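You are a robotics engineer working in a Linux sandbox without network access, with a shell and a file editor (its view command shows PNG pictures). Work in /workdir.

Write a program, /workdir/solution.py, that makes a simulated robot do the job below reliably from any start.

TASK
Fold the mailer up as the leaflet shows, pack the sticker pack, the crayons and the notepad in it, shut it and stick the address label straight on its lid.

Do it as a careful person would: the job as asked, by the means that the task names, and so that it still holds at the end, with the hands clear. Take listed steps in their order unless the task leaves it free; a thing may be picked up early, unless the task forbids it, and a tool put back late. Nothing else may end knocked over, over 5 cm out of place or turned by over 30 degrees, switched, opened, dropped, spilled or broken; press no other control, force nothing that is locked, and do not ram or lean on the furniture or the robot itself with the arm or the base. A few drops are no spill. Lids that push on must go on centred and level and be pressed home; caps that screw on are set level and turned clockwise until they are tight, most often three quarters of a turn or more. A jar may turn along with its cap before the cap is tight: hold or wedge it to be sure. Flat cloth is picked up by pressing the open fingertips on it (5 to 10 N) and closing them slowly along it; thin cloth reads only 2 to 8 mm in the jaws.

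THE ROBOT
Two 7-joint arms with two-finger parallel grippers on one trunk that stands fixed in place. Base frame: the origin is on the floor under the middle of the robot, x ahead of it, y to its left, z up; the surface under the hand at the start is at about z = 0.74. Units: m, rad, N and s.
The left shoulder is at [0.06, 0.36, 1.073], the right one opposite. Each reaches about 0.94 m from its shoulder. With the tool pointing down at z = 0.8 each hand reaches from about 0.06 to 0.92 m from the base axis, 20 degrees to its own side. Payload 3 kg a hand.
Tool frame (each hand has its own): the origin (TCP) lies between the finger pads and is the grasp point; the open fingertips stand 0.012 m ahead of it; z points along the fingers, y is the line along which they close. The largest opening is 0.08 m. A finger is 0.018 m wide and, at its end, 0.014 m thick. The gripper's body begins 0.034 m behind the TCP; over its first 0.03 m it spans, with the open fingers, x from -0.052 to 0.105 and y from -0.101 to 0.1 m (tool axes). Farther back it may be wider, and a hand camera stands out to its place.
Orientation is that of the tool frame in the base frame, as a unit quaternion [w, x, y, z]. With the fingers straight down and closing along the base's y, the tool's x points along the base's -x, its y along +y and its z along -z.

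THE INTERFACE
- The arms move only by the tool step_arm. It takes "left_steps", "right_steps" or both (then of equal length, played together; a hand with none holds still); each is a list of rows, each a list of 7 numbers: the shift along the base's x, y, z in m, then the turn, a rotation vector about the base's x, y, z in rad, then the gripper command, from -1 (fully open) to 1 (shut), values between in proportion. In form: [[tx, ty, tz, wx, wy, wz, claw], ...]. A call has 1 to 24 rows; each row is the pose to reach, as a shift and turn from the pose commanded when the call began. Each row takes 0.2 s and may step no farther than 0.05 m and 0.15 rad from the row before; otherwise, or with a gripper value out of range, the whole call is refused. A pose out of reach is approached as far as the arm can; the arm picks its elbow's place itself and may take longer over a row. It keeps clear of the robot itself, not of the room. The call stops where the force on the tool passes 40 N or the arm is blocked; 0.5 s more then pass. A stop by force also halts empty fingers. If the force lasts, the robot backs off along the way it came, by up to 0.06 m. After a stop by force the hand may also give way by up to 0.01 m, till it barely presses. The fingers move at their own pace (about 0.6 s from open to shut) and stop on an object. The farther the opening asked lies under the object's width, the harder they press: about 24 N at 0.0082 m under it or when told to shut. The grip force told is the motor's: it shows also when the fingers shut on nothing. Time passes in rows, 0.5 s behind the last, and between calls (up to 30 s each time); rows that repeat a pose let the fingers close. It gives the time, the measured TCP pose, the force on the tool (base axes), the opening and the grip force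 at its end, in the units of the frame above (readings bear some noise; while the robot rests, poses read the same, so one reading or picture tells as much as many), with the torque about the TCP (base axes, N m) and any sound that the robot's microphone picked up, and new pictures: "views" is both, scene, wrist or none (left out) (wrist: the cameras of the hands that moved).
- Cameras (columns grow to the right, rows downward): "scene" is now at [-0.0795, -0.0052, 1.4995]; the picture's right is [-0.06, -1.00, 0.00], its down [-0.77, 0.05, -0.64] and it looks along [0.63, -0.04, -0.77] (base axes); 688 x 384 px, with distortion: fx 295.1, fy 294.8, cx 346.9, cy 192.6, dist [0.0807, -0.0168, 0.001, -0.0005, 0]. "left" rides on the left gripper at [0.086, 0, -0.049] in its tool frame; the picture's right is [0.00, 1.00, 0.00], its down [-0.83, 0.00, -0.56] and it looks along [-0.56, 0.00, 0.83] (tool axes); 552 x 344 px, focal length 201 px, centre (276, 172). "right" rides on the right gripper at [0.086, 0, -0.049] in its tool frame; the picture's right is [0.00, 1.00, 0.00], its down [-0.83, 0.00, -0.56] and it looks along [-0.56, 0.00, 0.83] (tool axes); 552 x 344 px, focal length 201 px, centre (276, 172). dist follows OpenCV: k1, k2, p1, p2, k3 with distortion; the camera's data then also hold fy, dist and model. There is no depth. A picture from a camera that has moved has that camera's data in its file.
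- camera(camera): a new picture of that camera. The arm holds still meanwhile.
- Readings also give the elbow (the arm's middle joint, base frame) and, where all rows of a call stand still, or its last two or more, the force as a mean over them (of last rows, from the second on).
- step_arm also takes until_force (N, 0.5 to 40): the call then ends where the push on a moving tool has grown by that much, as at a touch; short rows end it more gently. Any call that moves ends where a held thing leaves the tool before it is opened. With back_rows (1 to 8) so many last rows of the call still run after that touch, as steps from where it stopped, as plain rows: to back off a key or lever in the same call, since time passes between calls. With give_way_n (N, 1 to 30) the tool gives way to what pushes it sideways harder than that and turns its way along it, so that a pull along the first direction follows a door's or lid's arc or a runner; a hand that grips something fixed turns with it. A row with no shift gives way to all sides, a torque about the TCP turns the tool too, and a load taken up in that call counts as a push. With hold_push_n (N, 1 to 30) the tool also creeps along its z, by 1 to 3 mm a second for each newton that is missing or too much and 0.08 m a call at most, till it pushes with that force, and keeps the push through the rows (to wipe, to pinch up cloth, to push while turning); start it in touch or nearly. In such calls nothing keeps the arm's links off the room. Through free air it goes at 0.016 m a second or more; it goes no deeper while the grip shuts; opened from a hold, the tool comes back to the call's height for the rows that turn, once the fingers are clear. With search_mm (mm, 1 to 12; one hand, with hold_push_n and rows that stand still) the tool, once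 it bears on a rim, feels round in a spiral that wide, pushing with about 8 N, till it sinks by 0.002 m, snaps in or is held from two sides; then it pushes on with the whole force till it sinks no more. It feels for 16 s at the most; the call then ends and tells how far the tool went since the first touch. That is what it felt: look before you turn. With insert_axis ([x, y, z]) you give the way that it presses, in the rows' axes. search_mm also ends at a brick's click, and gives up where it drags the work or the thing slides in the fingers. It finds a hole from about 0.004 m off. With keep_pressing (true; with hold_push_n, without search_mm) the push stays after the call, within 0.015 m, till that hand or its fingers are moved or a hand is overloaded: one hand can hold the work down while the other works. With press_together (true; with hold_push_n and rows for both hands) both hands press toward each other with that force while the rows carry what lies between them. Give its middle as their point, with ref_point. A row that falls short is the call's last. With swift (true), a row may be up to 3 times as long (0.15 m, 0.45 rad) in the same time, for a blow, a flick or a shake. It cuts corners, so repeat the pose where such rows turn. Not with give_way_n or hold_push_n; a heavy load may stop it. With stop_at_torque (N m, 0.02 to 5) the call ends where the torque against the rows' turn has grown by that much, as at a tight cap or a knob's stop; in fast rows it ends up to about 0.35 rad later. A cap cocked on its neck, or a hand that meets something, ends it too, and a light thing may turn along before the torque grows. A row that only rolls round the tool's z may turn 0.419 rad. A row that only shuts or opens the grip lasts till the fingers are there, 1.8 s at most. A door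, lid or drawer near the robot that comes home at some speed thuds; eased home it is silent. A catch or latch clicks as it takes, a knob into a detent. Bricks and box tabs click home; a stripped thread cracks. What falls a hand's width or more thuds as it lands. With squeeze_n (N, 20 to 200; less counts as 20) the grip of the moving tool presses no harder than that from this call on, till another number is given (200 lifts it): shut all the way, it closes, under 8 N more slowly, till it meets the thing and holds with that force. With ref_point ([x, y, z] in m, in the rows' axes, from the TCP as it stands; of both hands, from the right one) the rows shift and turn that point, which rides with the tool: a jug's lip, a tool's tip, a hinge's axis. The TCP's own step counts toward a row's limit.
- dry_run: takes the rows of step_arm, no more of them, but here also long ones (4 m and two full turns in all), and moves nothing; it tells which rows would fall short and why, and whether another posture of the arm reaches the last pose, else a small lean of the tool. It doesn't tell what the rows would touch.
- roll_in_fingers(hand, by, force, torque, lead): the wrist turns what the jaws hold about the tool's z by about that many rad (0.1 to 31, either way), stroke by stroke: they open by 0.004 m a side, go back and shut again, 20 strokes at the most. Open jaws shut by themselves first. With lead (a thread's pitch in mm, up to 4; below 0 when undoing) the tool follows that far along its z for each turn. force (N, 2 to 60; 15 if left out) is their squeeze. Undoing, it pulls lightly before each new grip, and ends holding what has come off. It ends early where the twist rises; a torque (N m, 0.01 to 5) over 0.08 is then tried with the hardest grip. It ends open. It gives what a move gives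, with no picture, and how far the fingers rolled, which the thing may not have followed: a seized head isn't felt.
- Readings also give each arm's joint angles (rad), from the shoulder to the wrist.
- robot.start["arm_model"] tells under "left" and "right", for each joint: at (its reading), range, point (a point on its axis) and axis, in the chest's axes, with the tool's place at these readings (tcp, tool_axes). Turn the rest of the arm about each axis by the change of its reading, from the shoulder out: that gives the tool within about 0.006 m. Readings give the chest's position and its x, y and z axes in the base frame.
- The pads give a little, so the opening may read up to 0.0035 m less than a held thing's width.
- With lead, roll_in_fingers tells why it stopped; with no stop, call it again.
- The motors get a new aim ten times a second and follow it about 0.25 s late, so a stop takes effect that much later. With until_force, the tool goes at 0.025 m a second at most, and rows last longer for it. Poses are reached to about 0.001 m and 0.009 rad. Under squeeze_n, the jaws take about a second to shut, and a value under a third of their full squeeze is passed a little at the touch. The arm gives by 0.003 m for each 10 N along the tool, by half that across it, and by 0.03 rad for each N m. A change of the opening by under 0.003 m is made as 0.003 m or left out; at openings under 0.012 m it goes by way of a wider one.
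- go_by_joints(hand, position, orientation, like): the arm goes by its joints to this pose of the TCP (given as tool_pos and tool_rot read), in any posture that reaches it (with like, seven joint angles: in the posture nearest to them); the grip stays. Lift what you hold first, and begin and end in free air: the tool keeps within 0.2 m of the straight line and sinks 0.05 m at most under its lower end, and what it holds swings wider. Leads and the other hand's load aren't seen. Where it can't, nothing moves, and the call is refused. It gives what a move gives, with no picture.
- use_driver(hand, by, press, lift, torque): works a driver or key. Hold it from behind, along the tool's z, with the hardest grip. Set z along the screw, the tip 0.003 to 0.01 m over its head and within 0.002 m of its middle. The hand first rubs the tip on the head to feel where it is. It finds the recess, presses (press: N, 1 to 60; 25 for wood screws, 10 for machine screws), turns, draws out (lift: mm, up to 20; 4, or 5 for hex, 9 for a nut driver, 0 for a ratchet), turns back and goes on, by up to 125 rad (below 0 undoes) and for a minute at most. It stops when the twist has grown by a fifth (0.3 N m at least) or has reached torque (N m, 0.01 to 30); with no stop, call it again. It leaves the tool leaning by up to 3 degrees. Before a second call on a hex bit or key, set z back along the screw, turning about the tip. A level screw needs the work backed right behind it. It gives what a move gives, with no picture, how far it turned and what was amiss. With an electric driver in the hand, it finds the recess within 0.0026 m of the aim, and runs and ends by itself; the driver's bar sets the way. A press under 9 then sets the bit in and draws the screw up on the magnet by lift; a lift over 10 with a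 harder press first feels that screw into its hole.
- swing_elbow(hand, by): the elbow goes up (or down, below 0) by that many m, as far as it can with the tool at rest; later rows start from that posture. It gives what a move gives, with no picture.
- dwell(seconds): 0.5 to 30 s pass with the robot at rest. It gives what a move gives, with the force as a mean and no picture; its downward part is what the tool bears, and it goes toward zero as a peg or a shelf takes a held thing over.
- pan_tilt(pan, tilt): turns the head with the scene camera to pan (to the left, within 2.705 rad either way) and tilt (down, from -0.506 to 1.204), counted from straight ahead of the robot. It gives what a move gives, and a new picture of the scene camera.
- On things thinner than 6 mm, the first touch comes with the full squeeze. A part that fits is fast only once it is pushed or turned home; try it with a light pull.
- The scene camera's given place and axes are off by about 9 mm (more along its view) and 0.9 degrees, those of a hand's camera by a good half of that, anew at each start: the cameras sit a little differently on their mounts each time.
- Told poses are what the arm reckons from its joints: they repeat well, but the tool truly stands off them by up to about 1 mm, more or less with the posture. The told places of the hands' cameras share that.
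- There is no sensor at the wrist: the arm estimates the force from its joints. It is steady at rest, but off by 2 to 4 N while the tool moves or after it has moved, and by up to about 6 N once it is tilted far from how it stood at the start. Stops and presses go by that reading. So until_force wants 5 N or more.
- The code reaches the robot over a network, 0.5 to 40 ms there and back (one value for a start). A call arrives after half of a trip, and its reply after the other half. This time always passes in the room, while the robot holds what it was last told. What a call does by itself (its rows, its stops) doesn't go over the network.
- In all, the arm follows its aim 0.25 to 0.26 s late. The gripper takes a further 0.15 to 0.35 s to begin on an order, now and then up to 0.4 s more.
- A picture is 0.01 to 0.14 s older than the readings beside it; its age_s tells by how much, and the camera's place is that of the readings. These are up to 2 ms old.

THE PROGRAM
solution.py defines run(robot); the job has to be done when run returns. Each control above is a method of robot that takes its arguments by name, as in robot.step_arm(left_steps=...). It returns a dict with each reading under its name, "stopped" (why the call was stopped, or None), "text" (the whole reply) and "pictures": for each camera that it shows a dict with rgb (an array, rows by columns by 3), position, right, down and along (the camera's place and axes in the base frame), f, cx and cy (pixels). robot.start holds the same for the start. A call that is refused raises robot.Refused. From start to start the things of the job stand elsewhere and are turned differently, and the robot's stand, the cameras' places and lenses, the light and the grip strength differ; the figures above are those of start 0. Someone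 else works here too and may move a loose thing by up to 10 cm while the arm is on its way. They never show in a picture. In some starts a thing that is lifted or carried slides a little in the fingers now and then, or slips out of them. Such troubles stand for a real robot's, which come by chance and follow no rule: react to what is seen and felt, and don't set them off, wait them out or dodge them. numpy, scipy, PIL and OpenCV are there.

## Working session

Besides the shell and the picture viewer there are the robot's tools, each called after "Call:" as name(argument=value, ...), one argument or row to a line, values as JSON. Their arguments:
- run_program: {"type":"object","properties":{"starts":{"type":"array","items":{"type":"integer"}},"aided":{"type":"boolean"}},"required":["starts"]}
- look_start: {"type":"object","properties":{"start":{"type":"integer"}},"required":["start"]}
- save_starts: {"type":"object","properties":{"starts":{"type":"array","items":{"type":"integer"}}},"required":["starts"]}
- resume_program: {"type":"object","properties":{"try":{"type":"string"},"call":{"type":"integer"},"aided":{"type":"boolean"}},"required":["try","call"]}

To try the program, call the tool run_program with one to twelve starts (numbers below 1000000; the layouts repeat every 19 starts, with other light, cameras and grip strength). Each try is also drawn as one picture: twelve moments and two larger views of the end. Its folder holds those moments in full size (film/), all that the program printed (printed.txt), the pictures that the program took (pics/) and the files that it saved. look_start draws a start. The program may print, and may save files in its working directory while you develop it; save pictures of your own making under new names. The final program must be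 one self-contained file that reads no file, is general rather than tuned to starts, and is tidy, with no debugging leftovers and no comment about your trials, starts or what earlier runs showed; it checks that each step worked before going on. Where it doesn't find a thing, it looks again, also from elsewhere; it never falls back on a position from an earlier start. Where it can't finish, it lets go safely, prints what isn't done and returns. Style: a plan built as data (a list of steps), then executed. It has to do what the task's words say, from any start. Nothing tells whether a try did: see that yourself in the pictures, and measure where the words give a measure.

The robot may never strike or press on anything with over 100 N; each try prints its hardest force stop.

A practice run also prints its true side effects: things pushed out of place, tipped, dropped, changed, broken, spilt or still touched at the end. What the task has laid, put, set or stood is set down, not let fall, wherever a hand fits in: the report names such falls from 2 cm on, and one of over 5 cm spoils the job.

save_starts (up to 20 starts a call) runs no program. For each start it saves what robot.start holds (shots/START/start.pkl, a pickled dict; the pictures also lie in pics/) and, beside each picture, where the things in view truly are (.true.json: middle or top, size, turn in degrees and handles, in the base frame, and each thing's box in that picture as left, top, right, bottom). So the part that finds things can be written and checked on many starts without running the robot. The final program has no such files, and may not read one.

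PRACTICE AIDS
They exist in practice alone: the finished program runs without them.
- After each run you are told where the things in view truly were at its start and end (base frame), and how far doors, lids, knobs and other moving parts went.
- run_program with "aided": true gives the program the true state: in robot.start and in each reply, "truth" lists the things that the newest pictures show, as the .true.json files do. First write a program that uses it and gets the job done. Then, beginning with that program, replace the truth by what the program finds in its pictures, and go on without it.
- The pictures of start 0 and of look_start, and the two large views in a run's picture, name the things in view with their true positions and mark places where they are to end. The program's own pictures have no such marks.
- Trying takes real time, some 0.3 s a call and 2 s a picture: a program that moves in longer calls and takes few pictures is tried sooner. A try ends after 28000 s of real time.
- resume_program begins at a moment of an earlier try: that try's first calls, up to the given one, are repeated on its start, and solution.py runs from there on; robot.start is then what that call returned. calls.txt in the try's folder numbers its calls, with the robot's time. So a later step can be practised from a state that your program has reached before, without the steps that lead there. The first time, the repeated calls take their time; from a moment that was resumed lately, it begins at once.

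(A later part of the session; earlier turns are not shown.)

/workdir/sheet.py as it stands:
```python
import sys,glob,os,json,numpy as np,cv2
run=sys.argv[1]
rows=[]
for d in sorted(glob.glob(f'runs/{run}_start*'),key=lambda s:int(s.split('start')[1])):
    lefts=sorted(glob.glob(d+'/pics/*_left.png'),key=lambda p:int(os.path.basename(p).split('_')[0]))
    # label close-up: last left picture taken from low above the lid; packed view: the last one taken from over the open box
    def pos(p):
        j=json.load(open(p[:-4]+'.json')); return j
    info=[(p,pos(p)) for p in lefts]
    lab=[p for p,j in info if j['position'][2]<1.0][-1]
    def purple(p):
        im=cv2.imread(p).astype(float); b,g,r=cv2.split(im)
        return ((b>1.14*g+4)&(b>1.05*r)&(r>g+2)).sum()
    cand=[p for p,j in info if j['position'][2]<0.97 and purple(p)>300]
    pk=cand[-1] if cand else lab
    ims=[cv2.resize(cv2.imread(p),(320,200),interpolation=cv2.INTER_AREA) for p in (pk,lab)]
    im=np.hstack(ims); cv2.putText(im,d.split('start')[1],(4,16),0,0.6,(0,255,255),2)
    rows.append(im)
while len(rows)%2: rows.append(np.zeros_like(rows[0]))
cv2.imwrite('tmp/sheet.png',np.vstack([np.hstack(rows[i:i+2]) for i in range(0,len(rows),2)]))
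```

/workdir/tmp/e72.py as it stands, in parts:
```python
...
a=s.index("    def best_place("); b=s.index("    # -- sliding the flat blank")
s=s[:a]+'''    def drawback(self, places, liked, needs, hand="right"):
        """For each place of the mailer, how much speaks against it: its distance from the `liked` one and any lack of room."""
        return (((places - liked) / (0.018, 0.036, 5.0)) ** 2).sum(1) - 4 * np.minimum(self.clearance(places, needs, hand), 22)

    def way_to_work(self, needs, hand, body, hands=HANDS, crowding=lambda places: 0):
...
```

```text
truly, at the start (base frame, m): mailer middle [0.506, -0.071, 0.741], turned -89.0 degrees; sticker pack middle [0.72, 0.276, 0.752], turned -53.0 degrees; mailer inside top [0.51, -0.071, 0.743], turned -89.0 degrees; crayons middle [0.784, 0.323, 0.753], turned -52.0 degrees; notepad middle [0.656, 0.227, 0.752], turned -55.0 degrees; address label middle [0.579, -0.403, 0.815], turned -104.0 degrees; mailer right back ear middle [0.595, -0.191, 0.741], turned to 0.0 degrees (shut 90.0, open 0.0); mailer right lid wing middle [0.683, -0.177, 0.741], turned to 0.0 degrees (shut 90.0, open 0.0); mailer right wall top middle [0.509, -0.231, 0.741], turned to 0.0 degrees (shut 90.0, open 0.0); mailer right outer wall middle [0.508, -0.199, 0.741], turned to -0.0 degrees (shut 90.0, open 0.0); mailer right inner wall middle [0.509, -0.263, 0.741], turned to 0.0 degrees (shut 90.0, open 0.0); mailer back wall middle [0.594, -0.07, 0.741], turned to -0.0 degrees (shut 90.0, open 0.0); label feeder middle [0.619, -0.412, 0.777], turned -104.0 degrees; mailer lid middle [0.68, -0.068, 0.741], turned to -0.0 degrees (shut 90.0, open 0.0); mailer right front ear middle [0.421, -0.194, 0.741], turned to -0.0 degrees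 (shut 90.0, open 0.0); mailer tuck flap middle [0.763, -0.067, 0.741], turned to -0.0 degrees (shut 90.0, open 0.0)
truly, at the end (base frame, m): address label middle [0.472, -0.066, 0.799], turned -92.0 degrees; label feeder middle [0.62, -0.412, 0.777], turned -104.0 degrees; mailer right wall top middle [0.467, -0.143, 0.8], turned to 89.0 degrees (shut 90.0, open 0.0); mailer left wall top middle [0.474, 0.048, 0.8], turned to 89.4 degrees (shut 90.0, open 0.0); mailer right outer wall middle [0.467, -0.146, 0.771], turned to 89.5 degrees (shut 90.0, open 0.0); mailer left outer wall middle [0.474, 0.051, 0.771], turned to 89.5 degrees (shut 90.0, open 0.0); mailer right inner wall middle [0.467, -0.139, 0.771], turned to 90.3 degrees (shut 90.0, open 0.0); mailer left inner wall middle [0.473, 0.044, 0.771], turned to 89.9 degrees (shut 90.0, open 0.0); order tray middle [0.721, 0.277, 0.745], turned -53.0 degrees; mailer lid middle [0.471, -0.047, 0.797], turned to 91.5 degrees (shut 90.0, open 0.0); mailer front wall middle [0.411, -0.045, 0.77], turned to 89.3 degrees (shut 90.0, open 0.0)
truly, parts that move: mailer right back ear turns from 90 (shut) to 0 (open) degrees: 0 at the start, -1.1 to 157 on the way, 89.5 at the end; mailer right lid wing turns from 90 (shut) to 0 (open) degrees: 0 at the start, -9.7 to 167.9 on the way, 88.9 at the end; mailer right wall top turns from 90 (shut) to 0 (open) degrees: 0 at the start, 0 to 99 on the way, 89 at the end; mailer right outer wall turns from 90 (shut) to 0 (open) degrees: -0 at the start, -0 to 90.4 on the way, 89.5 at the end; mailer right inner wall turns from 90 (shut) to 0 (open) degrees: 0 at the start, -0.1 to 110 on the way, 90.3 at the end; mailer back wall turns from 90 (shut) to 0 (open) degrees: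 -0 at the start, -2.6 to 141.7 on the way, 90.8 at the end; mailer lid turns from 90 (shut) to 0 (open) degrees: -0 at the start, -7.8 to 91.5 on the way, 91.5 at the end; mailer right front ear turns from 90 (shut) to 0 (open) degrees: -0 at the start, -0.1 to 152.7 on the way, 89.5 at the end
The mailer is packed, shut and labelled.

start 145: the program ran to its end; ended at 863 s after 635 calls; force stops 1, the hardest at 40 N; side effects: none; picture: runs/091_start145/film.png
truly, at the start (base frame, m): mailer middle [0.469, -0.167, 0.741], turned -54.0 degrees; sticker pack middle [0.52, 0.249, 0.752], turned 95.0 degrees; mailer inside top [0.472, -0.165, 0.743], turned -54.0 degrees; crayons middle [0.441, 0.242, 0.753], turned 97.0 degrees; notepad middle [0.6, 0.257, 0.752], turned 94.0 degrees; address label middle [0.611, -0.443, 0.815], turned -87.0 degrees; mailer right inner wall middle [0.583, -0.322, 0.741], turned to 0.0 degrees (shut 90.0, open 0.0); mailer right wall top middle [0.564, -0.296, 0.741], turned to 0.0 degrees (shut 90.0, open 0.0); mailer right outer wall middle [0.545, -0.27, 0.741], turned to -0.0 degrees (shut 90.0, open 0.0); label feeder middle [0.652, -0.441, 0.777], turned -87.0 degrees; mailer right front ear middle [0.471, -0.316, 0.741], turned to -0.0 degrees (shut 90.0, open 0.0); mailer right back ear middle [0.611, -0.213, 0.741], turned to 0.0 degrees (shut 90.0, open 0.0); mailer front wall middle [0.398, -0.219, 0.741], turned to 0.0 degrees (shut 90.0, open 0.0); mailer back wall middle [0.54, -0.115, 0.741], turned to -0.0 degrees (shut 90.0, open 0.0); mailer right lid wing middle [0.675, -0.15, 0.741], turned to 0.0 degrees (shut 90.0, open 0.0); order tray middle [0.519, 0.249, 0.745], turned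 95.0 degrees
truly, at the end (base frame, m): address label middle [0.477, -0.056, 0.799], turned -90.0 degrees; order tray middle [0.519, 0.249, 0.745], turned 95.0 degrees; mailer right wall top middle [0.472, -0.134, 0.8], turned to 88.9 degrees (shut 90.0, open 0.0); mailer left wall top middle [0.472, 0.056, 0.8], turned to 89.5 degrees (shut 90.0, open 0.0); mailer right outer wall middle [0.472, -0.137, 0.771], turned to 89.5 degrees (shut 90.0, open 0.0); mailer left outer wall middle [0.472, 0.06, 0.771], turned to 89.5 degrees (shut 90.0, open 0.0); mailer right inner wall middle [0.472, -0.13, 0.771], turned to 90.4 degrees (shut 90.0, open 0.0); mailer right lid wing middle [0.472, -0.126, 0.776], turned to 89.4 degrees (shut 90.0, open 0.0); label feeder middle [0.654, -0.441, 0.777], turned -87.0 degrees; mailer left inner wall middle [0.472, 0.052, 0.771], turned to 89.8 degrees (shut 90.0, open 0.0); mailer lid middle [0.473, -0.039, 0.797], turned to 91.5 degrees (shut 90.0, open 0.0); mailer front wall middle [0.413, -0.039, 0.77], turned to 89.4 degrees (shut 90.0, open 0.0)
truly, parts that move: mailer right inner wall turns from 90 (shut) to 0 (open) degrees: 0 at the start, -0.1 to 108.6 on the way, 90.4 at the end; mailer right wall top turns from 90 (shut) to 0 (open) degrees: 0 at the start, -0.5 to 99.1 on the way, 88.9 at the end; mailer right outer wall turns from 90 (shut) to 0 (open) degrees: -0 at the start, -0 to 90.4 on the way, 89.5 at the end; mailer right front ear turns from 90 (shut) to 0 (open) degrees: -0 at the start, -2.7 to 149.4 on the way, 89.5 at the end; mailer right back ear turns from 90 (shut) to 0 (open) degrees: 0 at the start, -11.8 to 160.4 on the way, 89.5 at the end; mailer front wall turns from 90 (shut) to 0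 (open) degrees: 0 at the start, -4.5 to 135.7 on the way, 89.4 at the end; mailer back wall turns from 90 (shut) to 0 (open) degrees: -0 at the start, -1.6 to 141.6 on the way, 90.8 at the end; mailer right lid wing turns from 90 (shut) to 0 (open) degrees: 0 at the start, -9.3 to 169.8 on the way, 89.4 at the end
The mailer is packed, shut and labelled.

start 146: the program ran to its end; ended at 814 s after 599 calls; force stops 0; side effects: none; picture: runs/091_start146/film.png
truly, at the start (base frame, m): mailer middle [0.581, -0.14, 0.741], turned -64.0 degrees; sticker pack middle [0.621, 0.253, 0.752], turned 58.0 degrees; mailer inside top [0.585, -0.138, 0.743], turned -64.0 degrees; crayons middle [0.554, 0.295, 0.753], turned 59.0 degrees; notepad middle [0.69, 0.21, 0.752], turned 56.0 degrees; address label middle [0.622, -0.469, 0.815], turned -74.0 degrees; order tray middle [0.62, 0.254, 0.745], turned 58.0 degrees; mailer left inner wall middle [0.497, 0.032, 0.741], turned to 0.0 degrees (shut 90.0, open 0.0); mailer right wall top middle [0.651, -0.284, 0.741], turned to 0.0 degrees (shut 90.0, open 0.0); mailer right outer wall middle [0.637, -0.254, 0.741], turned to -0.0 degrees (shut 90.0, open 0.0); mailer right inner wall middle [0.665, -0.312, 0.741], turned to 0.0 degrees (shut 90.0, open 0.0); mailer left wall top middle [0.511, 0.004, 0.741], turned to 0.0 degrees (shut 90.0, open 0.0); mailer right front ear middle [0.556, -0.287, 0.741], turned to -0.0 degrees (shut 90.0, open 0.0); label feeder middle [0.662, -0.458, 0.777], turned -74.0 degrees; mailer right back ear middle [0.712, -0.211, 0.741], turned to 0.0 degrees (shut 90.0, open 0.0); mailer left outer wall middle [0.525, -0.025, 0.741], turned to -0.0 degrees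 (shut 90.0, open 0.0)
truly, at the end (base frame, m): address label middle [0.472, -0.084, 0.799], turned -95.0 degrees; mailer right wall top middle [0.463, -0.16, 0.799], turned to 90.7 degrees (shut 90.0, open 0.0); mailer left wall top middle [0.475, 0.03, 0.8], turned to 87.2 degrees (shut 90.0, open 0.0); order tray middle [0.62, 0.254, 0.745], turned 58.0 degrees; mailer right outer wall middle [0.463, -0.164, 0.771], turned to 89.5 degrees (shut 90.0, open 0.0); mailer right inner wall middle [0.463, -0.157, 0.771], turned to 88.6 degrees (shut 90.0, open 0.0); mailer left outer wall middle [0.475, 0.033, 0.771], turned to 89.5 degrees (shut 90.0, open 0.0); mailer left inner wall middle [0.475, 0.026, 0.771], turned to 92.1 degrees (shut 90.0, open 0.0); label feeder middle [0.663, -0.458, 0.777], turned -74.0 degrees; mailer lid middle [0.47, -0.065, 0.797], turned to 91.5 degrees (shut 90.0, open 0.0); mailer front wall middle [0.41, -0.062, 0.77], turned to 89.3 degrees (shut 90.0, open 0.0); mailer tuck flap middle [0.413, -0.062, 0.769], turned to 88.0 degrees (shut 90.0, open 0.0)
truly, parts that move: mailer left inner wall turns from 90 (shut) to 0 (open) degrees: 0 at the start, 0 to 110.1 on the way, 92.1 at the end; mailer right wall top turns from 90 (shut) to 0 (open) degrees: 0 at the start, 0 to 99.1 on the way, 90.7 at the end; mailer right outer wall turns from 90 (shut) to 0 (open) degrees: -0 at the start, -0 to 90.5 on the way, 89.5 at the end; mailer right inner wall turns from 90 (shut) to 0 (open) degrees: 0 at the start, 0 to 103.8 on the way, 88.6 at the end; mailer left wall top turns from 90 (shut) to 0 (open) degrees: 0 at the start, -0.3 to 88.9 on the way, 87.2 at the end; mailer right front ear turns from 90 (shut) to 0 (open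) degrees: -0 at the start, -0 to 151.2 on the way, 89.5 at the end; mailer right back ear turns from 90 (shut) to 0 (open) degrees: 0 at the start, -1.2 to 156.5 on the way, 89.5 at the end; mailer left outer wall turns from 90 (shut) to 0 (open) degrees: -0 at the start, -0 to 90.4 on the way, 89.5 at the end
The mailer is packed, shut and labelled.

start 147: the program ran to its end; ended at 843 s after 616 calls; force stops 0; side effects: none; picture: runs/091_start147/film.png
truly, at the start (base frame, m): mailer middle [0.426, -0.086, 0.741], turned -104.0 degrees; sticker pack middle [0.486, 0.303, 0.752], turned 119.0 degrees; mailer inside top [0.43, -0.087, 0.743], turned -104.0 degrees; crayons middle [0.416, 0.265, 0.753], turned 120.0 degrees; notepad middle [0.557, 0.342, 0.752], turned 117.0 degrees; address label middle [0.556, -0.342, 0.815], turned -84.0 degrees; mailer right back ear middle [0.481, -0.224, 0.741], turned to 0.0 degrees (shut 90.0, open 0.0); mailer right lid wing middle [0.571, -0.233, 0.741], turned to 0.0 degrees (shut 90.0, open 0.0); label feeder middle [0.598, -0.337, 0.777], turned -84.0 degrees; mailer back wall middle [0.512, -0.107, 0.741], turned to -0.0 degrees (shut 90.0, open 0.0); mailer right outer wall middle [0.395, -0.21, 0.741], turned to -0.0 degrees (shut 90.0, open 0.0); order tray middle [0.485, 0.302, 0.745], turned 119.0 degrees; mailer right wall top middle [0.388, -0.241, 0.741], turned to 0.0 degrees (shut 90.0, open 0.0); mailer lid middle [0.595, -0.128, 0.741], turned to -0.0 degrees (shut 90.0, open 0.0); mailer right inner wall middle [0.38, -0.272, 0.741], turned to 0.0 degrees (shut 90.0, open 0.0); mailer right front ear middle [0.313, -0.182, 0.741], turned to -0.0 degrees (shut 90.0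, open 0.0)
truly, at the end (base frame, m): address label middle [0.455, -0.038, 0.799], turned -88.0 degrees; order tray middle [0.485, 0.302, 0.745], turned 119.0 degrees; label feeder middle [0.599, -0.337, 0.777], turned -84.0 degrees; mailer left wall top middle [0.449, 0.074, 0.8], turned to 88.2 degrees (shut 90.0, open 0.0); mailer right wall top middle [0.454, -0.116, 0.8], turned to 89.8 degrees (shut 90.0, open 0.0); mailer left outer wall middle [0.448, 0.077, 0.771], turned to 89.5 degrees (shut 90.0, open 0.0); mailer right outer wall middle [0.454, -0.12, 0.771], turned to 89.5 degrees (shut 90.0, open 0.0); mailer left inner wall middle [0.449, 0.07, 0.771], turned to 91.0 degrees (shut 90.0, open 0.0); mailer right inner wall middle [0.454, -0.113, 0.771], turned to 89.5 degrees (shut 90.0, open 0.0); mailer right lid wing middle [0.454, -0.109, 0.776], turned to 88.9 degrees (shut 90.0, open 0.0); mailer lid middle [0.452, -0.021, 0.797], turned to 91.5 degrees (shut 90.0, open 0.0); mailer front wall middle [0.392, -0.023, 0.77], turned to 89.3 degrees (shut 90.0, open 0.0)
truly, parts that move: mailer right back ear turns from 90 (shut) to 0 (open) degrees: 0 at the start, -11.6 to 156.1 on the way, 89.5 at the end; mailer right lid wing turns from 90 (shut) to 0 (open) degrees: 0 at the start, -9.5 to 168.4 on the way, 88.9 at the end; mailer back wall turns from 90 (shut) to 0 (open) degrees: -0 at the start, -2.6 to 141.5 on the way, 90.8 at the end; mailer right outer wall turns from 90 (shut) to 0 (open) degrees: -0 at the start, -0.1 to 90.4 on the way, 89.5 at the end; mailer right wall top turns from 90 (shut) to 0 (open) degrees: 0 at the start, -0.4 to 99.2 on the way, 89.8 at the end; mailer lid turns from 90 (shut) to 0 (open) degrees: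 -0 at the start, -7.8 to 91.5 on the way, 91.5 at the end; mailer right inner wall turns from 90 (shut) to 0 (open) degrees: 0 at the start, -0.2 to 109.5 on the way, 89.5 at the end; mailer right front ear turns from 90 (shut) to 0 (open) degrees: -0 at the start, -0.9 to 150.6 on the way, 89.5 at the end
The mailer is packed, shut and labelled.

start 148: the program ran to its end; ended at 877 s after 646 calls; force stops 1, the hardest at 40 N; side effects: none; picture: runs/091_start148/film.png
truly, at the start (base frame, m): mailer middle [0.444, -0.212, 0.741], turned -99.0 degrees; sticker pack middle [0.481, 0.242, 0.752], turned -113.0 degrees; mailer inside top [0.448, -0.213, 0.743], turned -99.0 degrees; crayons middle [0.554, 0.212, 0.753], turned -111.0 degrees; notepad middle [0.406, 0.274, 0.752], turned -115.0 degrees; address label middle [0.517, -0.452, 0.815], turned -117.0 degrees; mailer right outer wall middle [0.424, -0.338, 0.741], turned to -0.0 degrees (shut 90.0, open 0.0); mailer back wall middle [0.531, -0.226, 0.741], turned to -0.0 degrees (shut 90.0, open 0.0); mailer right wall top middle [0.419, -0.37, 0.741], turned to 0.0 degrees (shut 90.0, open 0.0); mailer right back ear middle [0.511, -0.345, 0.741], turned to 0.0 degrees (shut 90.0, open 0.0); mailer front wall middle [0.358, -0.198, 0.741], turned to 0.0 degrees (shut 90.0, open 0.0); mailer right front ear middle [0.34, -0.318, 0.741], turned to -0.0 degrees (shut 90.0, open 0.0); mailer right inner wall middle [0.414, -0.401, 0.741], turned to 0.0 degrees (shut 90.0, open 0.0); mailer lid middle [0.617, -0.24, 0.741], turned to -0.0 degrees (shut 90.0, open 0.0); mailer right lid wing middle [0.601, -0.347, 0.741], turned to 0.0 degrees (shut 90.0, open 0.0); mailer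 left outer wall middle [0.465, -0.086, 0.741], turned to -0.0 degrees (shut 90.0, open 0.0)
truly, at the end (base frame, m): address label middle [0.447, -0.056, 0.799], turned -78.0 degrees; order tray middle [0.482, 0.242, 0.745], turned -113.0 degrees; label feeder middle [0.555, -0.471, 0.777], turned -117.0 degrees; mailer right wall top middle [0.459, -0.134, 0.8], turned to 89.5 degrees (shut 90.0, open 0.0); mailer left wall top middle [0.42, 0.053, 0.8], turned to 87.1 degrees (shut 90.0, open 0.0); mailer right outer wall middle [0.459, -0.137, 0.771], turned to 89.5 degrees (shut 90.0, open 0.0); mailer left outer wall middle [0.42, 0.056, 0.771], turned to 89.5 degrees (shut 90.0, open 0.0); mailer right inner wall middle [0.458, -0.13, 0.771], turned to 89.8 degrees (shut 90.0, open 0.0); mailer left inner wall middle [0.421, 0.049, 0.771], turned to 92.2 degrees (shut 90.0, open 0.0); mailer left lid wing middle [0.422, 0.045, 0.776], turned to 89.1 degrees (shut 90.0, open 0.0); mailer lid middle [0.44, -0.041, 0.797], turned to 91.5 degrees (shut 90.0, open 0.0); mailer front wall middle [0.382, -0.053, 0.77], turned to 89.3 degrees (shut 90.0, open 0.0)
truly, parts that move: mailer right outer wall turns from 90 (shut) to 0 (open) degrees: -0 at the start, -0 to 90.4 on the way, 89.5 at the end; mailer back wall turns from 90 (shut) to 0 (open) degrees: -0 at the start, -2.1 to 141.4 on the way, 90.8 at the end; mailer right wall top turns from 90 (shut) to 0 (open) degrees: 0 at the start, 0 to 98.9 on the way, 89.5 at the end; mailer right back ear turns from 90 (shut) to 0 (open) degrees: 0 at the start, -1 to 158.3 on the way, 89.5 at the end; mailer front wall turns from 90 (shut) to 0 (open) degrees: 0 at the start, -5.3 to 134.8 on the way, 89.3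 at the end; mailer right front ear turns from 90 (shut) to 0 (open) degrees: -0 at the start, -1.1 to 149.5 on the way, 89.5 at the end; mailer right inner wall turns from 90 (shut) to 0 (open) degrees: 0 at the start, -0.2 to 100.8 on the way, 89.8 at the end; mailer lid turns from 90 (shut) to 0 (open) degrees: -0 at the start, -8.7 to 91.5 on the way, 91.5 at the end
pack the crayons: the fingers did not close on the crayons
The mailer is packed, shut and labelled.

start 149: the program ran to its end; ended at 806 s after 604 calls; force stops 1, the hardest at 40 N; side effects: none; picture: runs/091_start149/film.png
truly, at the start (base frame, m): mailer middle [0.455, -0.201, 0.741], turned -91.0 degrees; sticker pack middle [0.441, 0.264, 0.752], turned -33.0 degrees; mailer inside top [0.459, -0.202, 0.743], turned -91.0 degrees; crayons middle [0.484, 0.33, 0.753], turned -31.0 degrees; notepad middle [0.397, 0.196, 0.752], turned -35.0 degrees; address label middle [0.54, -0.442, 0.815], turned -118.0 degrees; mailer back wall middle [0.543, -0.204, 0.741], turned to -0.0 degrees (shut 90.0, open 0.0); mailer front wall middle [0.368, -0.199, 0.741], turned to 0.0 degrees (shut 90.0, open 0.0); mailer right outer wall middle [0.452, -0.329, 0.741], turned to -0.0 degrees (shut 90.0, open 0.0); mailer right back ear middle [0.539, -0.325, 0.741], turned to 0.0 degrees (shut 90.0, open 0.0); mailer right front ear middle [0.366, -0.32, 0.741], turned to -0.0 degrees (shut 90.0, open 0.0); mailer right wall top middle [0.451, -0.361, 0.741], turned to 0.0 degrees (shut 90.0, open 0.0); order tray middle [0.441, 0.265, 0.745], turned -33.0 degrees; mailer left outer wall middle [0.458, -0.074, 0.741], turned to -0.0 degrees (shut 90.0, open 0.0); mailer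 right inner wall middle [0.45, -0.393, 0.741], turned to 0.0 degrees (shut 90.0, open 0.0); mailer left back ear middle [0.545, -0.083, 0.741], turned to 0.0 degrees (shut 90.0, open 0.0)
truly, at the end (base frame, m): address label middle [0.479, -0.103, 0.799], turned -83.0 degrees; order tray middle [0.441, 0.265, 0.745], turned -33.0 degrees; label feeder middle [0.578, -0.462, 0.777], turned -118.0 degrees; mailer right wall top middle [0.482, -0.18, 0.8], turned to 88.9 degrees (shut 90.0, open 0.0); mailer right outer wall middle [0.482, -0.183, 0.771], turned to 89.5 degrees (shut 90.0, open 0.0); mailer right inner wall middle [0.482, -0.176, 0.771], turned to 90.4 degrees (shut 90.0, open 0.0); mailer left wall top middle [0.464, 0.01, 0.8], turned to 88.2 degrees (shut 90.0, open 0.0); mailer left outer wall middle [0.464, 0.013, 0.771], turned to 89.5 degrees (shut 90.0, open 0.0); mailer left inner wall middle [0.464, 0.006, 0.771], turned to 91.1 degrees (shut 90.0, open 0.0); mailer lid middle [0.474, -0.085, 0.797], turned to 91.5 degrees (shut 90.0, open 0.0); mailer front wall middle [0.414, -0.091, 0.77], turned to 89.3 degrees (shut 90.0, open 0.0)
truly, parts that move: mailer back wall turns from 90 (shut) to 0 (open) degrees: -0 at the start, -1.7 to 141.4 on the way, 90.8 at the end; mailer front wall turns from 90 (shut) to 0 (open) degrees: 0 at the start, -4.6 to 134.5 on the way, 89.3 at the end; mailer right outer wall turns from 90 (shut) to 0 (open) degrees: -0 at the start, -0.1 to 90.4 on the way, 89.5 at the end; mailer right back ear turns from 90 (shut) to 0 (open) degrees: 0 at the start, -11.4 to 155.4 on the way, 89.5 at the end; mailer right front ear turns from 90 (shut) to 0 (open) degrees: -0 at the start, -0.7 to 147.8 on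 the way, 89.5 at the end; mailer right wall top turns from 90 (shut) to 0 (open) degrees: 0 at the start, -0.3 to 99 on the way, 88.9 at the end; mailer left outer wall turns from 90 (shut) to 0 (open) degrees: -0 at the start, -0.1 to 90.5 on the way, 89.5 at the end; mailer right inner wall turns from 90 (shut) to 0 (open) degrees: 0 at the start, 0 to 109.8 on the way, 90.4 at the end
The mailer is packed, shut and labelled.

start 150: the program ran to its end; ended at 800 s after 591 calls; force stops 0; side effects: none; picture: runs/091_start150/film.png
truly, at the start (base frame, m): mailer middle [0.451, -0.166, 0.741], turned -58.0 degrees; sticker pack middle [0.641, 0.267, 0.752], turned 106.0 degrees; mailer inside top [0.454, -0.164, 0.743], turned -58.0 degrees; crayons middle [0.565, 0.245, 0.753], turned 108.0 degrees; notepad middle [0.719, 0.289, 0.752], turned 104.0 degrees; address label middle [0.496, -0.443, 0.815], turned -83.0 degrees; order tray middle [0.64, 0.267, 0.745], turned 106.0 degrees; mailer right back ear middle [0.589, -0.222, 0.741], turned to 0.0 degrees (shut 90.0, open 0.0); mailer right inner wall middle [0.553, -0.328, 0.741], turned to 0.0 degrees (shut 90.0, open 0.0); mailer right wall top middle [0.536, -0.301, 0.741], turned to 0.0 degrees (shut 90.0, open 0.0); mailer right outer wall middle [0.519, -0.274, 0.741], turned to -0.0 degrees (shut 90.0, open 0.0); mailer right lid wing middle [0.657, -0.163, 0.741], turned to 0.0 degrees (shut 90.0, open 0.0); label feeder middle [0.537, -0.438, 0.777], turned -83.0 degrees; mailer leaflet middle [0.871, -0.169, 0.873], turned -93.0 degrees; mailer back wall middle [0.525, -0.119, 0.741], turned to -0.0 degrees (shut 90.0, open 0.0); mailer right front ear middle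 [0.442, -0.314, 0.741], turned to -0.0 degrees (shut 90.0, open 0.0)
truly, at the end (base frame, m): address label middle [0.476, -0.066, 0.799], turned -90.0 degrees; label feeder middle [0.538, -0.438, 0.777], turned -84.0 degrees; mailer left wall top middle [0.472, 0.048, 0.8], turned to 89.2 degrees (shut 90.0, open 0.0); mailer right wall top middle [0.472, -0.143, 0.8], turned to 89.7 degrees (shut 90.0, open 0.0); mailer left outer wall middle [0.472, 0.051, 0.771], turned to 89.5 degrees (shut 90.0, open 0.0); mailer right outer wall middle [0.472, -0.146, 0.771], turned to 89.5 degrees (shut 90.0, open 0.0); mailer left inner wall middle [0.472, 0.044, 0.771], turned to 90.1 degrees (shut 90.0, open 0.0); order tray middle [0.64, 0.267, 0.745], turned 106.0 degrees; mailer right inner wall middle [0.472, -0.139, 0.771], turned to 89.6 degrees (shut 90.0, open 0.0); mailer lid middle [0.473, -0.048, 0.797], turned to 91.5 degrees (shut 90.0, open 0.0); mailer front wall middle [0.413, -0.047, 0.77], turned to 89.3 degrees (shut 90.0, open 0.0)
truly, parts that move: mailer right back ear turns from 90 (shut) to 0 (open) degrees: 0 at the start, -1.1 to 157 on the way, 89.5 at the end; mailer right inner wall turns from 90 (shut) to 0 (open) degrees: 0 at the start, 0 to 107.6 on the way, 89.6 at the end; mailer right wall top turns from 90 (shut) to 0 (open) degrees: 0 at the start, 0 to 99.2 on the way, 89.7 at the end; mailer right outer wall turns from 90 (shut) to 0 (open) degrees: -0 at the start, -0 to 90.5 on the way, 89.5 at the end; mailer right lid wing turns from 90 (shut) to 0 (open) degrees: 0 at the start, -9.4 to 168.5 on the way, 89 at the end; mailer back wall turns from 90 (shut) to 0 (open) degrees: -0 at the start, -1.5 to 141.5 on the way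, 90.8 at the end; mailer right front ear turns from 90 (shut) to 0 (open) degrees: -0 at the start, -0.1 to 150.1 on the way, 89.5 at the end; mailer front wall turns from 90 (shut) to 0 (open) degrees: 0 at the start, -4.5 to 134.1 on the way, 89.3 at the end
The mailer is packed, shut and labelled.

start 151: the program ran to its end; ended at 824 s after 605 calls; force stops 0; side effects: none; picture: runs/091_start151/film.png
truly, at the start (base frame, m): mailer middle [0.502, -0.09, 0.741], turned -76.0 degrees; sticker pack middle [0.557, 0.288, 0.752], turned 54.0 degrees; mailer inside top [0.505, -0.089, 0.743], turned -76.0 degrees; crayons middle [0.493, 0.334, 0.753], turned 56.0 degrees; notepad middle [0.623, 0.241, 0.752], turned 53.0 degrees; address label middle [0.603, -0.429, 0.815], turned -111.0 degrees; order tray middle [0.556, 0.288, 0.745], turned 54.0 degrees; mailer left lid wing middle [0.645, 0.059, 0.741], turned to 0.0 degrees (shut 90.0, open 0.0); label feeder middle [0.642, -0.444, 0.777], turned -111.0 degrees; mailer left back ear middle [0.555, 0.049, 0.741], turned to 0.0 degrees (shut 90.0, open 0.0); mailer right inner wall middle [0.549, -0.275, 0.741], turned to 0.0 degrees (shut 90.0, open 0.0); mailer right wall top middle [0.541, -0.245, 0.741], turned to 0.0 degrees (shut 90.0, open 0.0); mailer right back ear middle [0.616, -0.185, 0.741], turned to 0.0 degrees (shut 90.0, open 0.0); mailer right outer wall middle [0.533, -0.213, 0.741], turned to -0.0 degrees (shut 90.0, open 0.0); mailer left inner wall middle [0.454, 0.096, 0.741], turned to 0.0 degrees (shut 90.0, open 0.0); mailer left wall top middle [0.462, 0.065, 0.741], turned to 0.0 degrees (shut 90.0, open 0.0)
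truly, at the end (base frame, m): address label middle [0.462, -0.063, 0.799], turned -87.0 degrees; order tray middle [0.556, 0.288, 0.745], turned 54.0 degrees; mailer right wall top middle [0.464, -0.141, 0.8], turned to 89.0 degrees (shut 90.0, open 0.0); mailer left wall top middle [0.456, 0.049, 0.8], turned to 87.5 degrees (shut 90.0, open 0.0); label feeder middle [0.642, -0.445, 0.777], turned -111.0 degrees; mailer right outer wall middle [0.464, -0.145, 0.771], turned to 89.5 degrees (shut 90.0, open 0.0); mailer left outer wall middle [0.456, 0.052, 0.771], turned to 89.5 degrees (shut 90.0, open 0.0); mailer right inner wall middle [0.464, -0.138, 0.771], turned to 90.3 degrees (shut 90.0, open 0.0); mailer left inner wall middle [0.457, 0.045, 0.771], turned to 91.8 degrees (shut 90.0, open 0.0); mailer lid middle [0.461, -0.046, 0.797], turned to 91.5 degrees (shut 90.0, open 0.0); mailer front wall middle [0.401, -0.049, 0.77], turned to 89.5 degrees (shut 90.0, open 0.0)
truly, parts that move: mailer left lid wing turns from 90 (shut) to 0 (open) degrees: 0 at the start, 0 to 169.5 on the way, 89.2 at the end; mailer left back ear turns from 90 (shut) to 0 (open) degrees: 0 at the start, -11.7 to 157.9 on the way, 89.5 at the end; mailer right inner wall turns from 90 (shut) to 0 (open) degrees: 0 at the start, -0.1 to 109.8 on the way, 90.3 at the end; mailer right wall top turns from 90 (shut) to 0 (open) degrees: 0 at the start, 0 to 99 on the way, 89 at the end; mailer right back ear turns from 90 (shut) to 0 (open) degrees: 0 at the start, -0.9 to 159 on the way, 89.5 at the end; mailer right outer wall turns from 90 (shut) to 0 (open) degrees: -0 at the start, -0 to 90.5 on the way, 89.5 at the end; mailer left inner wall turns from 90 (shut) to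 0 (open) degrees: 0 at the start, 0 to 111.2 on the way, 91.8 at the end; mailer left wall top turns from 90 (shut) to 0 (open) degrees: 0 at the start, -0.3 to 90.4 on the way, 87.5 at the end
The mailer is packed, shut and labelled.

start 152: the program ran to its end; ended at 788 s after 582 calls; force stops 0; side effects: none; picture: runs/091_start152/film.png
truly, at the start (base frame, m): mailer middle [0.471, -0.109, 0.741], turned -103.0 degrees; sticker pack middle [0.639, 0.254, 0.752], turned -17.0 degrees; mailer inside top [0.475, -0.11, 0.743], turned -103.0 degrees; crayons middle [0.662, 0.329, 0.753], turned -15.0 degrees; notepad middle [0.616, 0.176, 0.752], turned -18.0 degrees; address label middle [0.531, -0.439, 0.815], turned -89.0 degrees; order tray middle [0.64, 0.255, 0.745], turned -17.0 degrees; mailer back wall middle [0.557, -0.129, 0.741], turned to -0.0 degrees (shut 90.0, open 0.0); mailer right back ear middle [0.527, -0.247, 0.741], turned to 0.0 degrees (shut 90.0, open 0.0); mailer right outer wall middle [0.441, -0.233, 0.741], turned to -0.0 degrees (shut 90.0, open 0.0); mailer right wall top middle [0.434, -0.264, 0.741], turned to 0.0 degrees (shut 90.0, open 0.0); mailer lid middle [0.64, -0.149, 0.741], turned to -0.0 degrees (shut 90.0, open 0.0); mailer right lid wing middle [0.616, -0.255, 0.741], turned to 0.0 degrees (shut 90.0, open 0.0); mailer front wall middle [0.386, -0.088, 0.741], turned to 0.0 degrees (shut 90.0, open 0.0); mailer right inner wall middle [0.426, -0.295, 0.741], turned to 0.0 degrees (shut 90.0, open 0.0); mailer right front ear middle [0.358, -0.206, 0.741], turned to -0.0 degrees (shut 90.0, open 0.0)
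truly, at the end (base frame, m): address label middle [0.476, -0.027, 0.799], turned -87.0 degrees; label feeder middle [0.573, -0.438, 0.777], turned -89.0 degrees; mailer right wall top middle [0.476, -0.104, 0.8], turned to 89.5 degrees (shut 90.0, open 0.0); mailer left wall top middle [0.471, 0.086, 0.8], turned to 87.6 degrees (shut 90.0, open 0.0); mailer right outer wall middle [0.477, -0.108, 0.771], turned to 89.5 degrees (shut 90.0, open 0.0); mailer left outer wall middle [0.471, 0.089, 0.771], turned to 89.5 degrees (shut 90.0, open 0.0); mailer right inner wall middle [0.476, -0.101, 0.771], turned to 89.8 degrees (shut 90.0, open 0.0); mailer left inner wall middle [0.471, 0.082, 0.771], turned to 91.7 degrees (shut 90.0, open 0.0); order tray middle [0.64, 0.255, 0.745], turned -17.0 degrees; mailer lid middle [0.475, -0.009, 0.797], turned to 91.5 degrees (shut 90.0, open 0.0); mailer front wall middle [0.414, -0.011, 0.77], turned to 89.3 degrees (shut 90.0, open 0.0)
truly, parts that move: mailer back wall turns from 90 (shut) to 0 (open) degrees: -0 at the start, -1.8 to 141.4 on the way, 90.8 at the end; mailer right back ear turns from 90 (shut) to 0 (open) degrees: 0 at the start, -1.2 to 157.4 on the way, 89.5 at the end; mailer right outer wall turns from 90 (shut) to 0 (open) degrees: -0 at the start, -0 to 90.4 on the way, 89.5 at the end; mailer right wall top turns from 90 (shut) to 0 (open) degrees: 0 at the start, 0 to 98.8 on the way, 89.5 at the end; mailer lid turns from 90 (shut) to 0 (open) degrees: -0 at the start, -8.3 to 91.5 on the way, 91.5 at the end; mailer right lid wing turns from 90 (shut) to 0 (open) degrees: 0 at the start, -9.2 to 168.4 on the way, 88.9 at the end; mailer front wall turns from 90 (shut) to 0 (open) degrees: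 0 at the start, -4.9 to 135.8 on the way, 89.3 at the end; mailer right inner wall turns from 90 (shut) to 0 (open) degrees: 0 at the start, -0.1 to 107.2 on the way, 89.8 at the end
The mailer is packed, shut and labelled.
```

```bash
cd /workdir && python3 sheet.py 091; cat runs/091_start148/printed.txt; ls runs/091_start148/pics | grep left.png | tr '\n' ' '
```

```text
pack the crayons: the fingers did not close on the crayons
The mailer is packed, shut and labelled.
000_left.png 004_left.png 009_left.png 016_left.png 020_left.png 032_left.png 038_left.png 054_left.png 061_left.png 082_left.png 094_left.png 113_left.png 119_left.png 145_left.png 152_left.png 194_left.png 200_left.png 208_left.png 229_left.png 233_left.png 238_left.png 273_left.png 279_left.png 286_left.png 333_left.png 335_left.png 341_left.png 354_left.png 361_left.png 366_left.png 368_left.png 374_left.png 385_left.png 389_left.png 394_left.png 396_left.png 403_left.png 412_left.png 419_left.png 424_left.png 426_left.png 433_left.png 442_left.png 449_left.png 454_left.png 460_left.png 474_left.png 480_left.png 499_left.png 504_left.png 521_left.png 530_left.png 538_left.png 572_left.png 577_left.png 593_left.png 603_left.png 625_left.png 627_left.png 631_left.png 673_left.png 675_left.png 679_left.png 
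```

View /workdir/tmp/sheet.png

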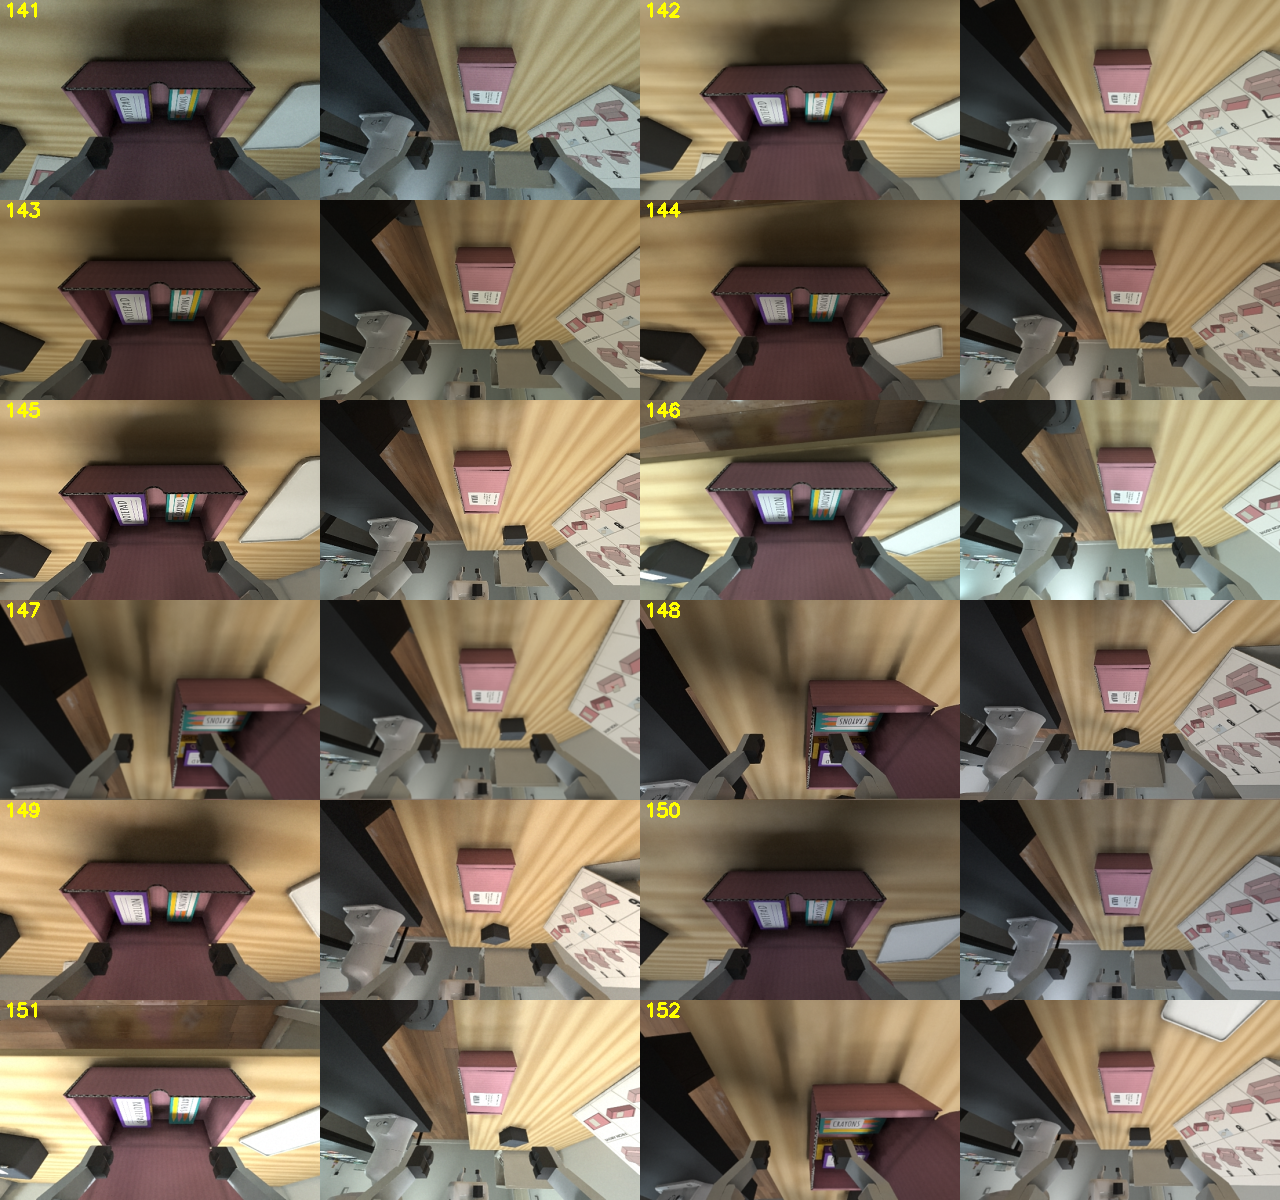

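```bash
cd /workdir && python3 - <<'E'
import cv2,numpy as np,json
d='runs/091_start148/pics/'
ims=[]
for n in (385,389,394,396,403,412,419,424,426):
    im=cv2.imread(f'{d}{n}_left.png'); j=json.load(open(f'{d}{n}_left.json'))
    cv2.putText(im,f"{n} {np.round(j['position'],3)}",(4,16),0,0.5,(0,255,255),1); ims.append(cv2.resize(im,(460,287)))
cv2.imwrite('tmp/a.png',np.vstack([np.hstack(ims[i:i+3]) for i in (0,3,6)]))
E
sed -n 352,400p runs/091_start148/calls.txt | tr '\n' ';'
```

```text
352 523.9 s step_arm;353 523.9 s camera;354 524.0 s camera;355 524.0 s camera;356 526.4 s step_arm;357 528.0 s step_arm;358 528.0 s camera;359 530.7 s step_arm;360 532.9 s go_by_joints;361 534.0 s step_arm;362 534.1 s camera;363 534.1 s camera;364 534.2 s camera;365 534.3 s camera;366 534.4 s camera;367 535.5 s step_arm;368 536.7 s step_arm;369 538.6 s step_arm;370 540.2 s step_arm;371 542.0 s step_arm;372 542.1 s camera;373 543.5 s step_arm;374 544.8 s step_arm;375 546.3 s step_arm;376 547.3 s step_arm;377 548.4 s step_arm;378 549.6 s step_arm;379 551.4 s step_arm;380 551.4 s camera;381 551.5 s camera;382 551.5 s camera;383 553.4 s step_arm;384 556.0 s step_arm;385 557.8 s step_arm;386 559.1 s step_arm;387 560.6 s step_arm;388 560.6 s camera;389 562.6 s step_arm;390 563.7 s step_arm;391 565.0 s step_arm;392 565.1 s camera;393 565.1 s camera;394 565.2 s camera;395 565.3 s camera;396 565.4 s camera;397 567.0 s step_arm;398 568.2 s step_arm;399 569.8 s step_arm;400 571.0 s step_arm;
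```

View /workdir/tmp/a.png

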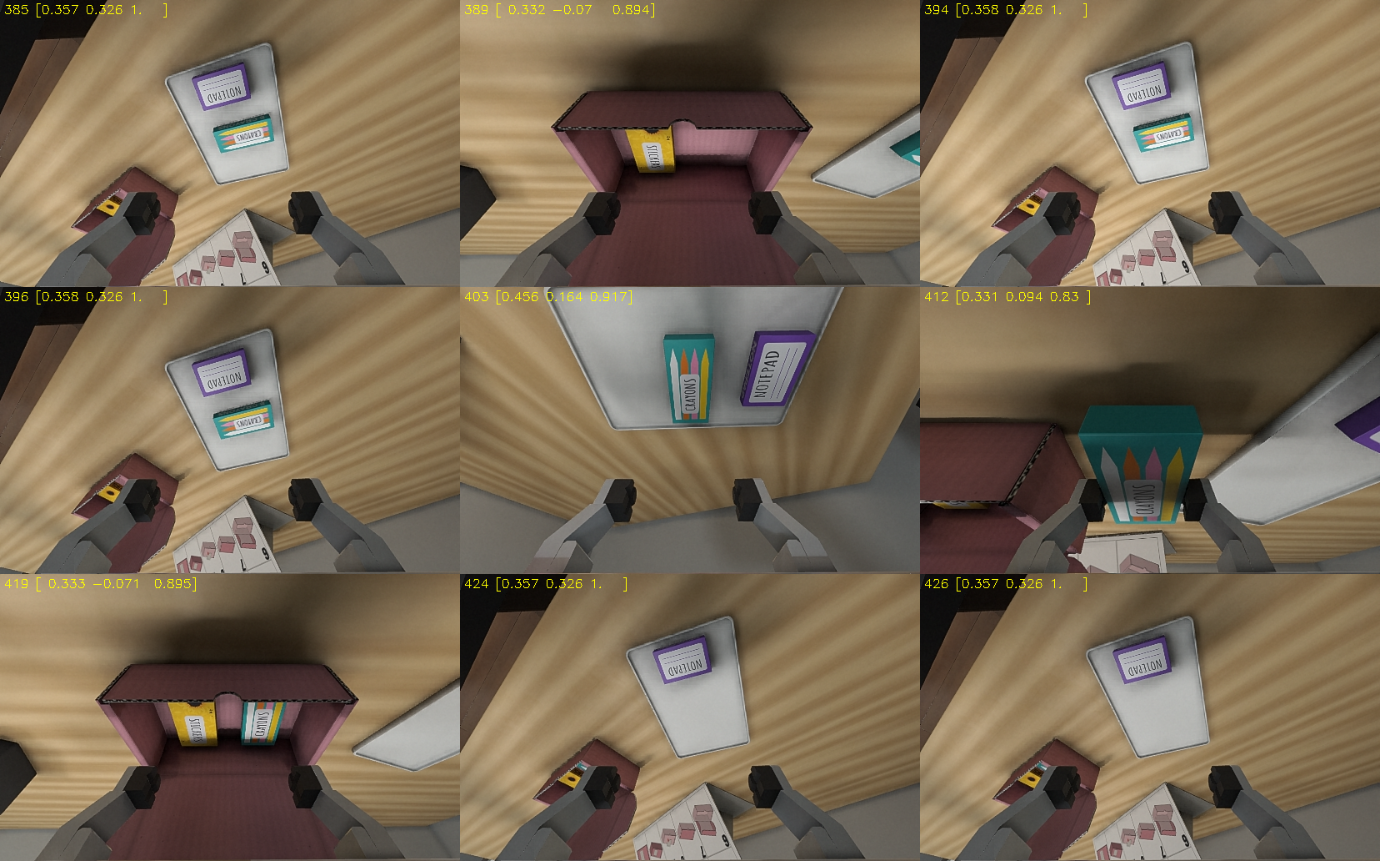

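```bash
cd /workdir && python3 - <<'E'
import cv2,numpy as np,json
d='runs/091_start148/pics/'
ims=[]
for n in (361,366,368,374,385,403):
    im=cv2.imread(f'{d}{n}_left.png'); j=json.load(open(f'{d}{n}_left.json'))
    cv2.putText(im,f"{n} {np.round(j['position'],3)}",(4,16),0,0.5,(0,255,255),1); ims.append(cv2.resize(im,(460,287)))
cv2.imwrite('tmp/a.png',np.vstack([np.hstack(ims[i:i+3]) for i in (0,3)]))
E
```

```text
(no output)
```

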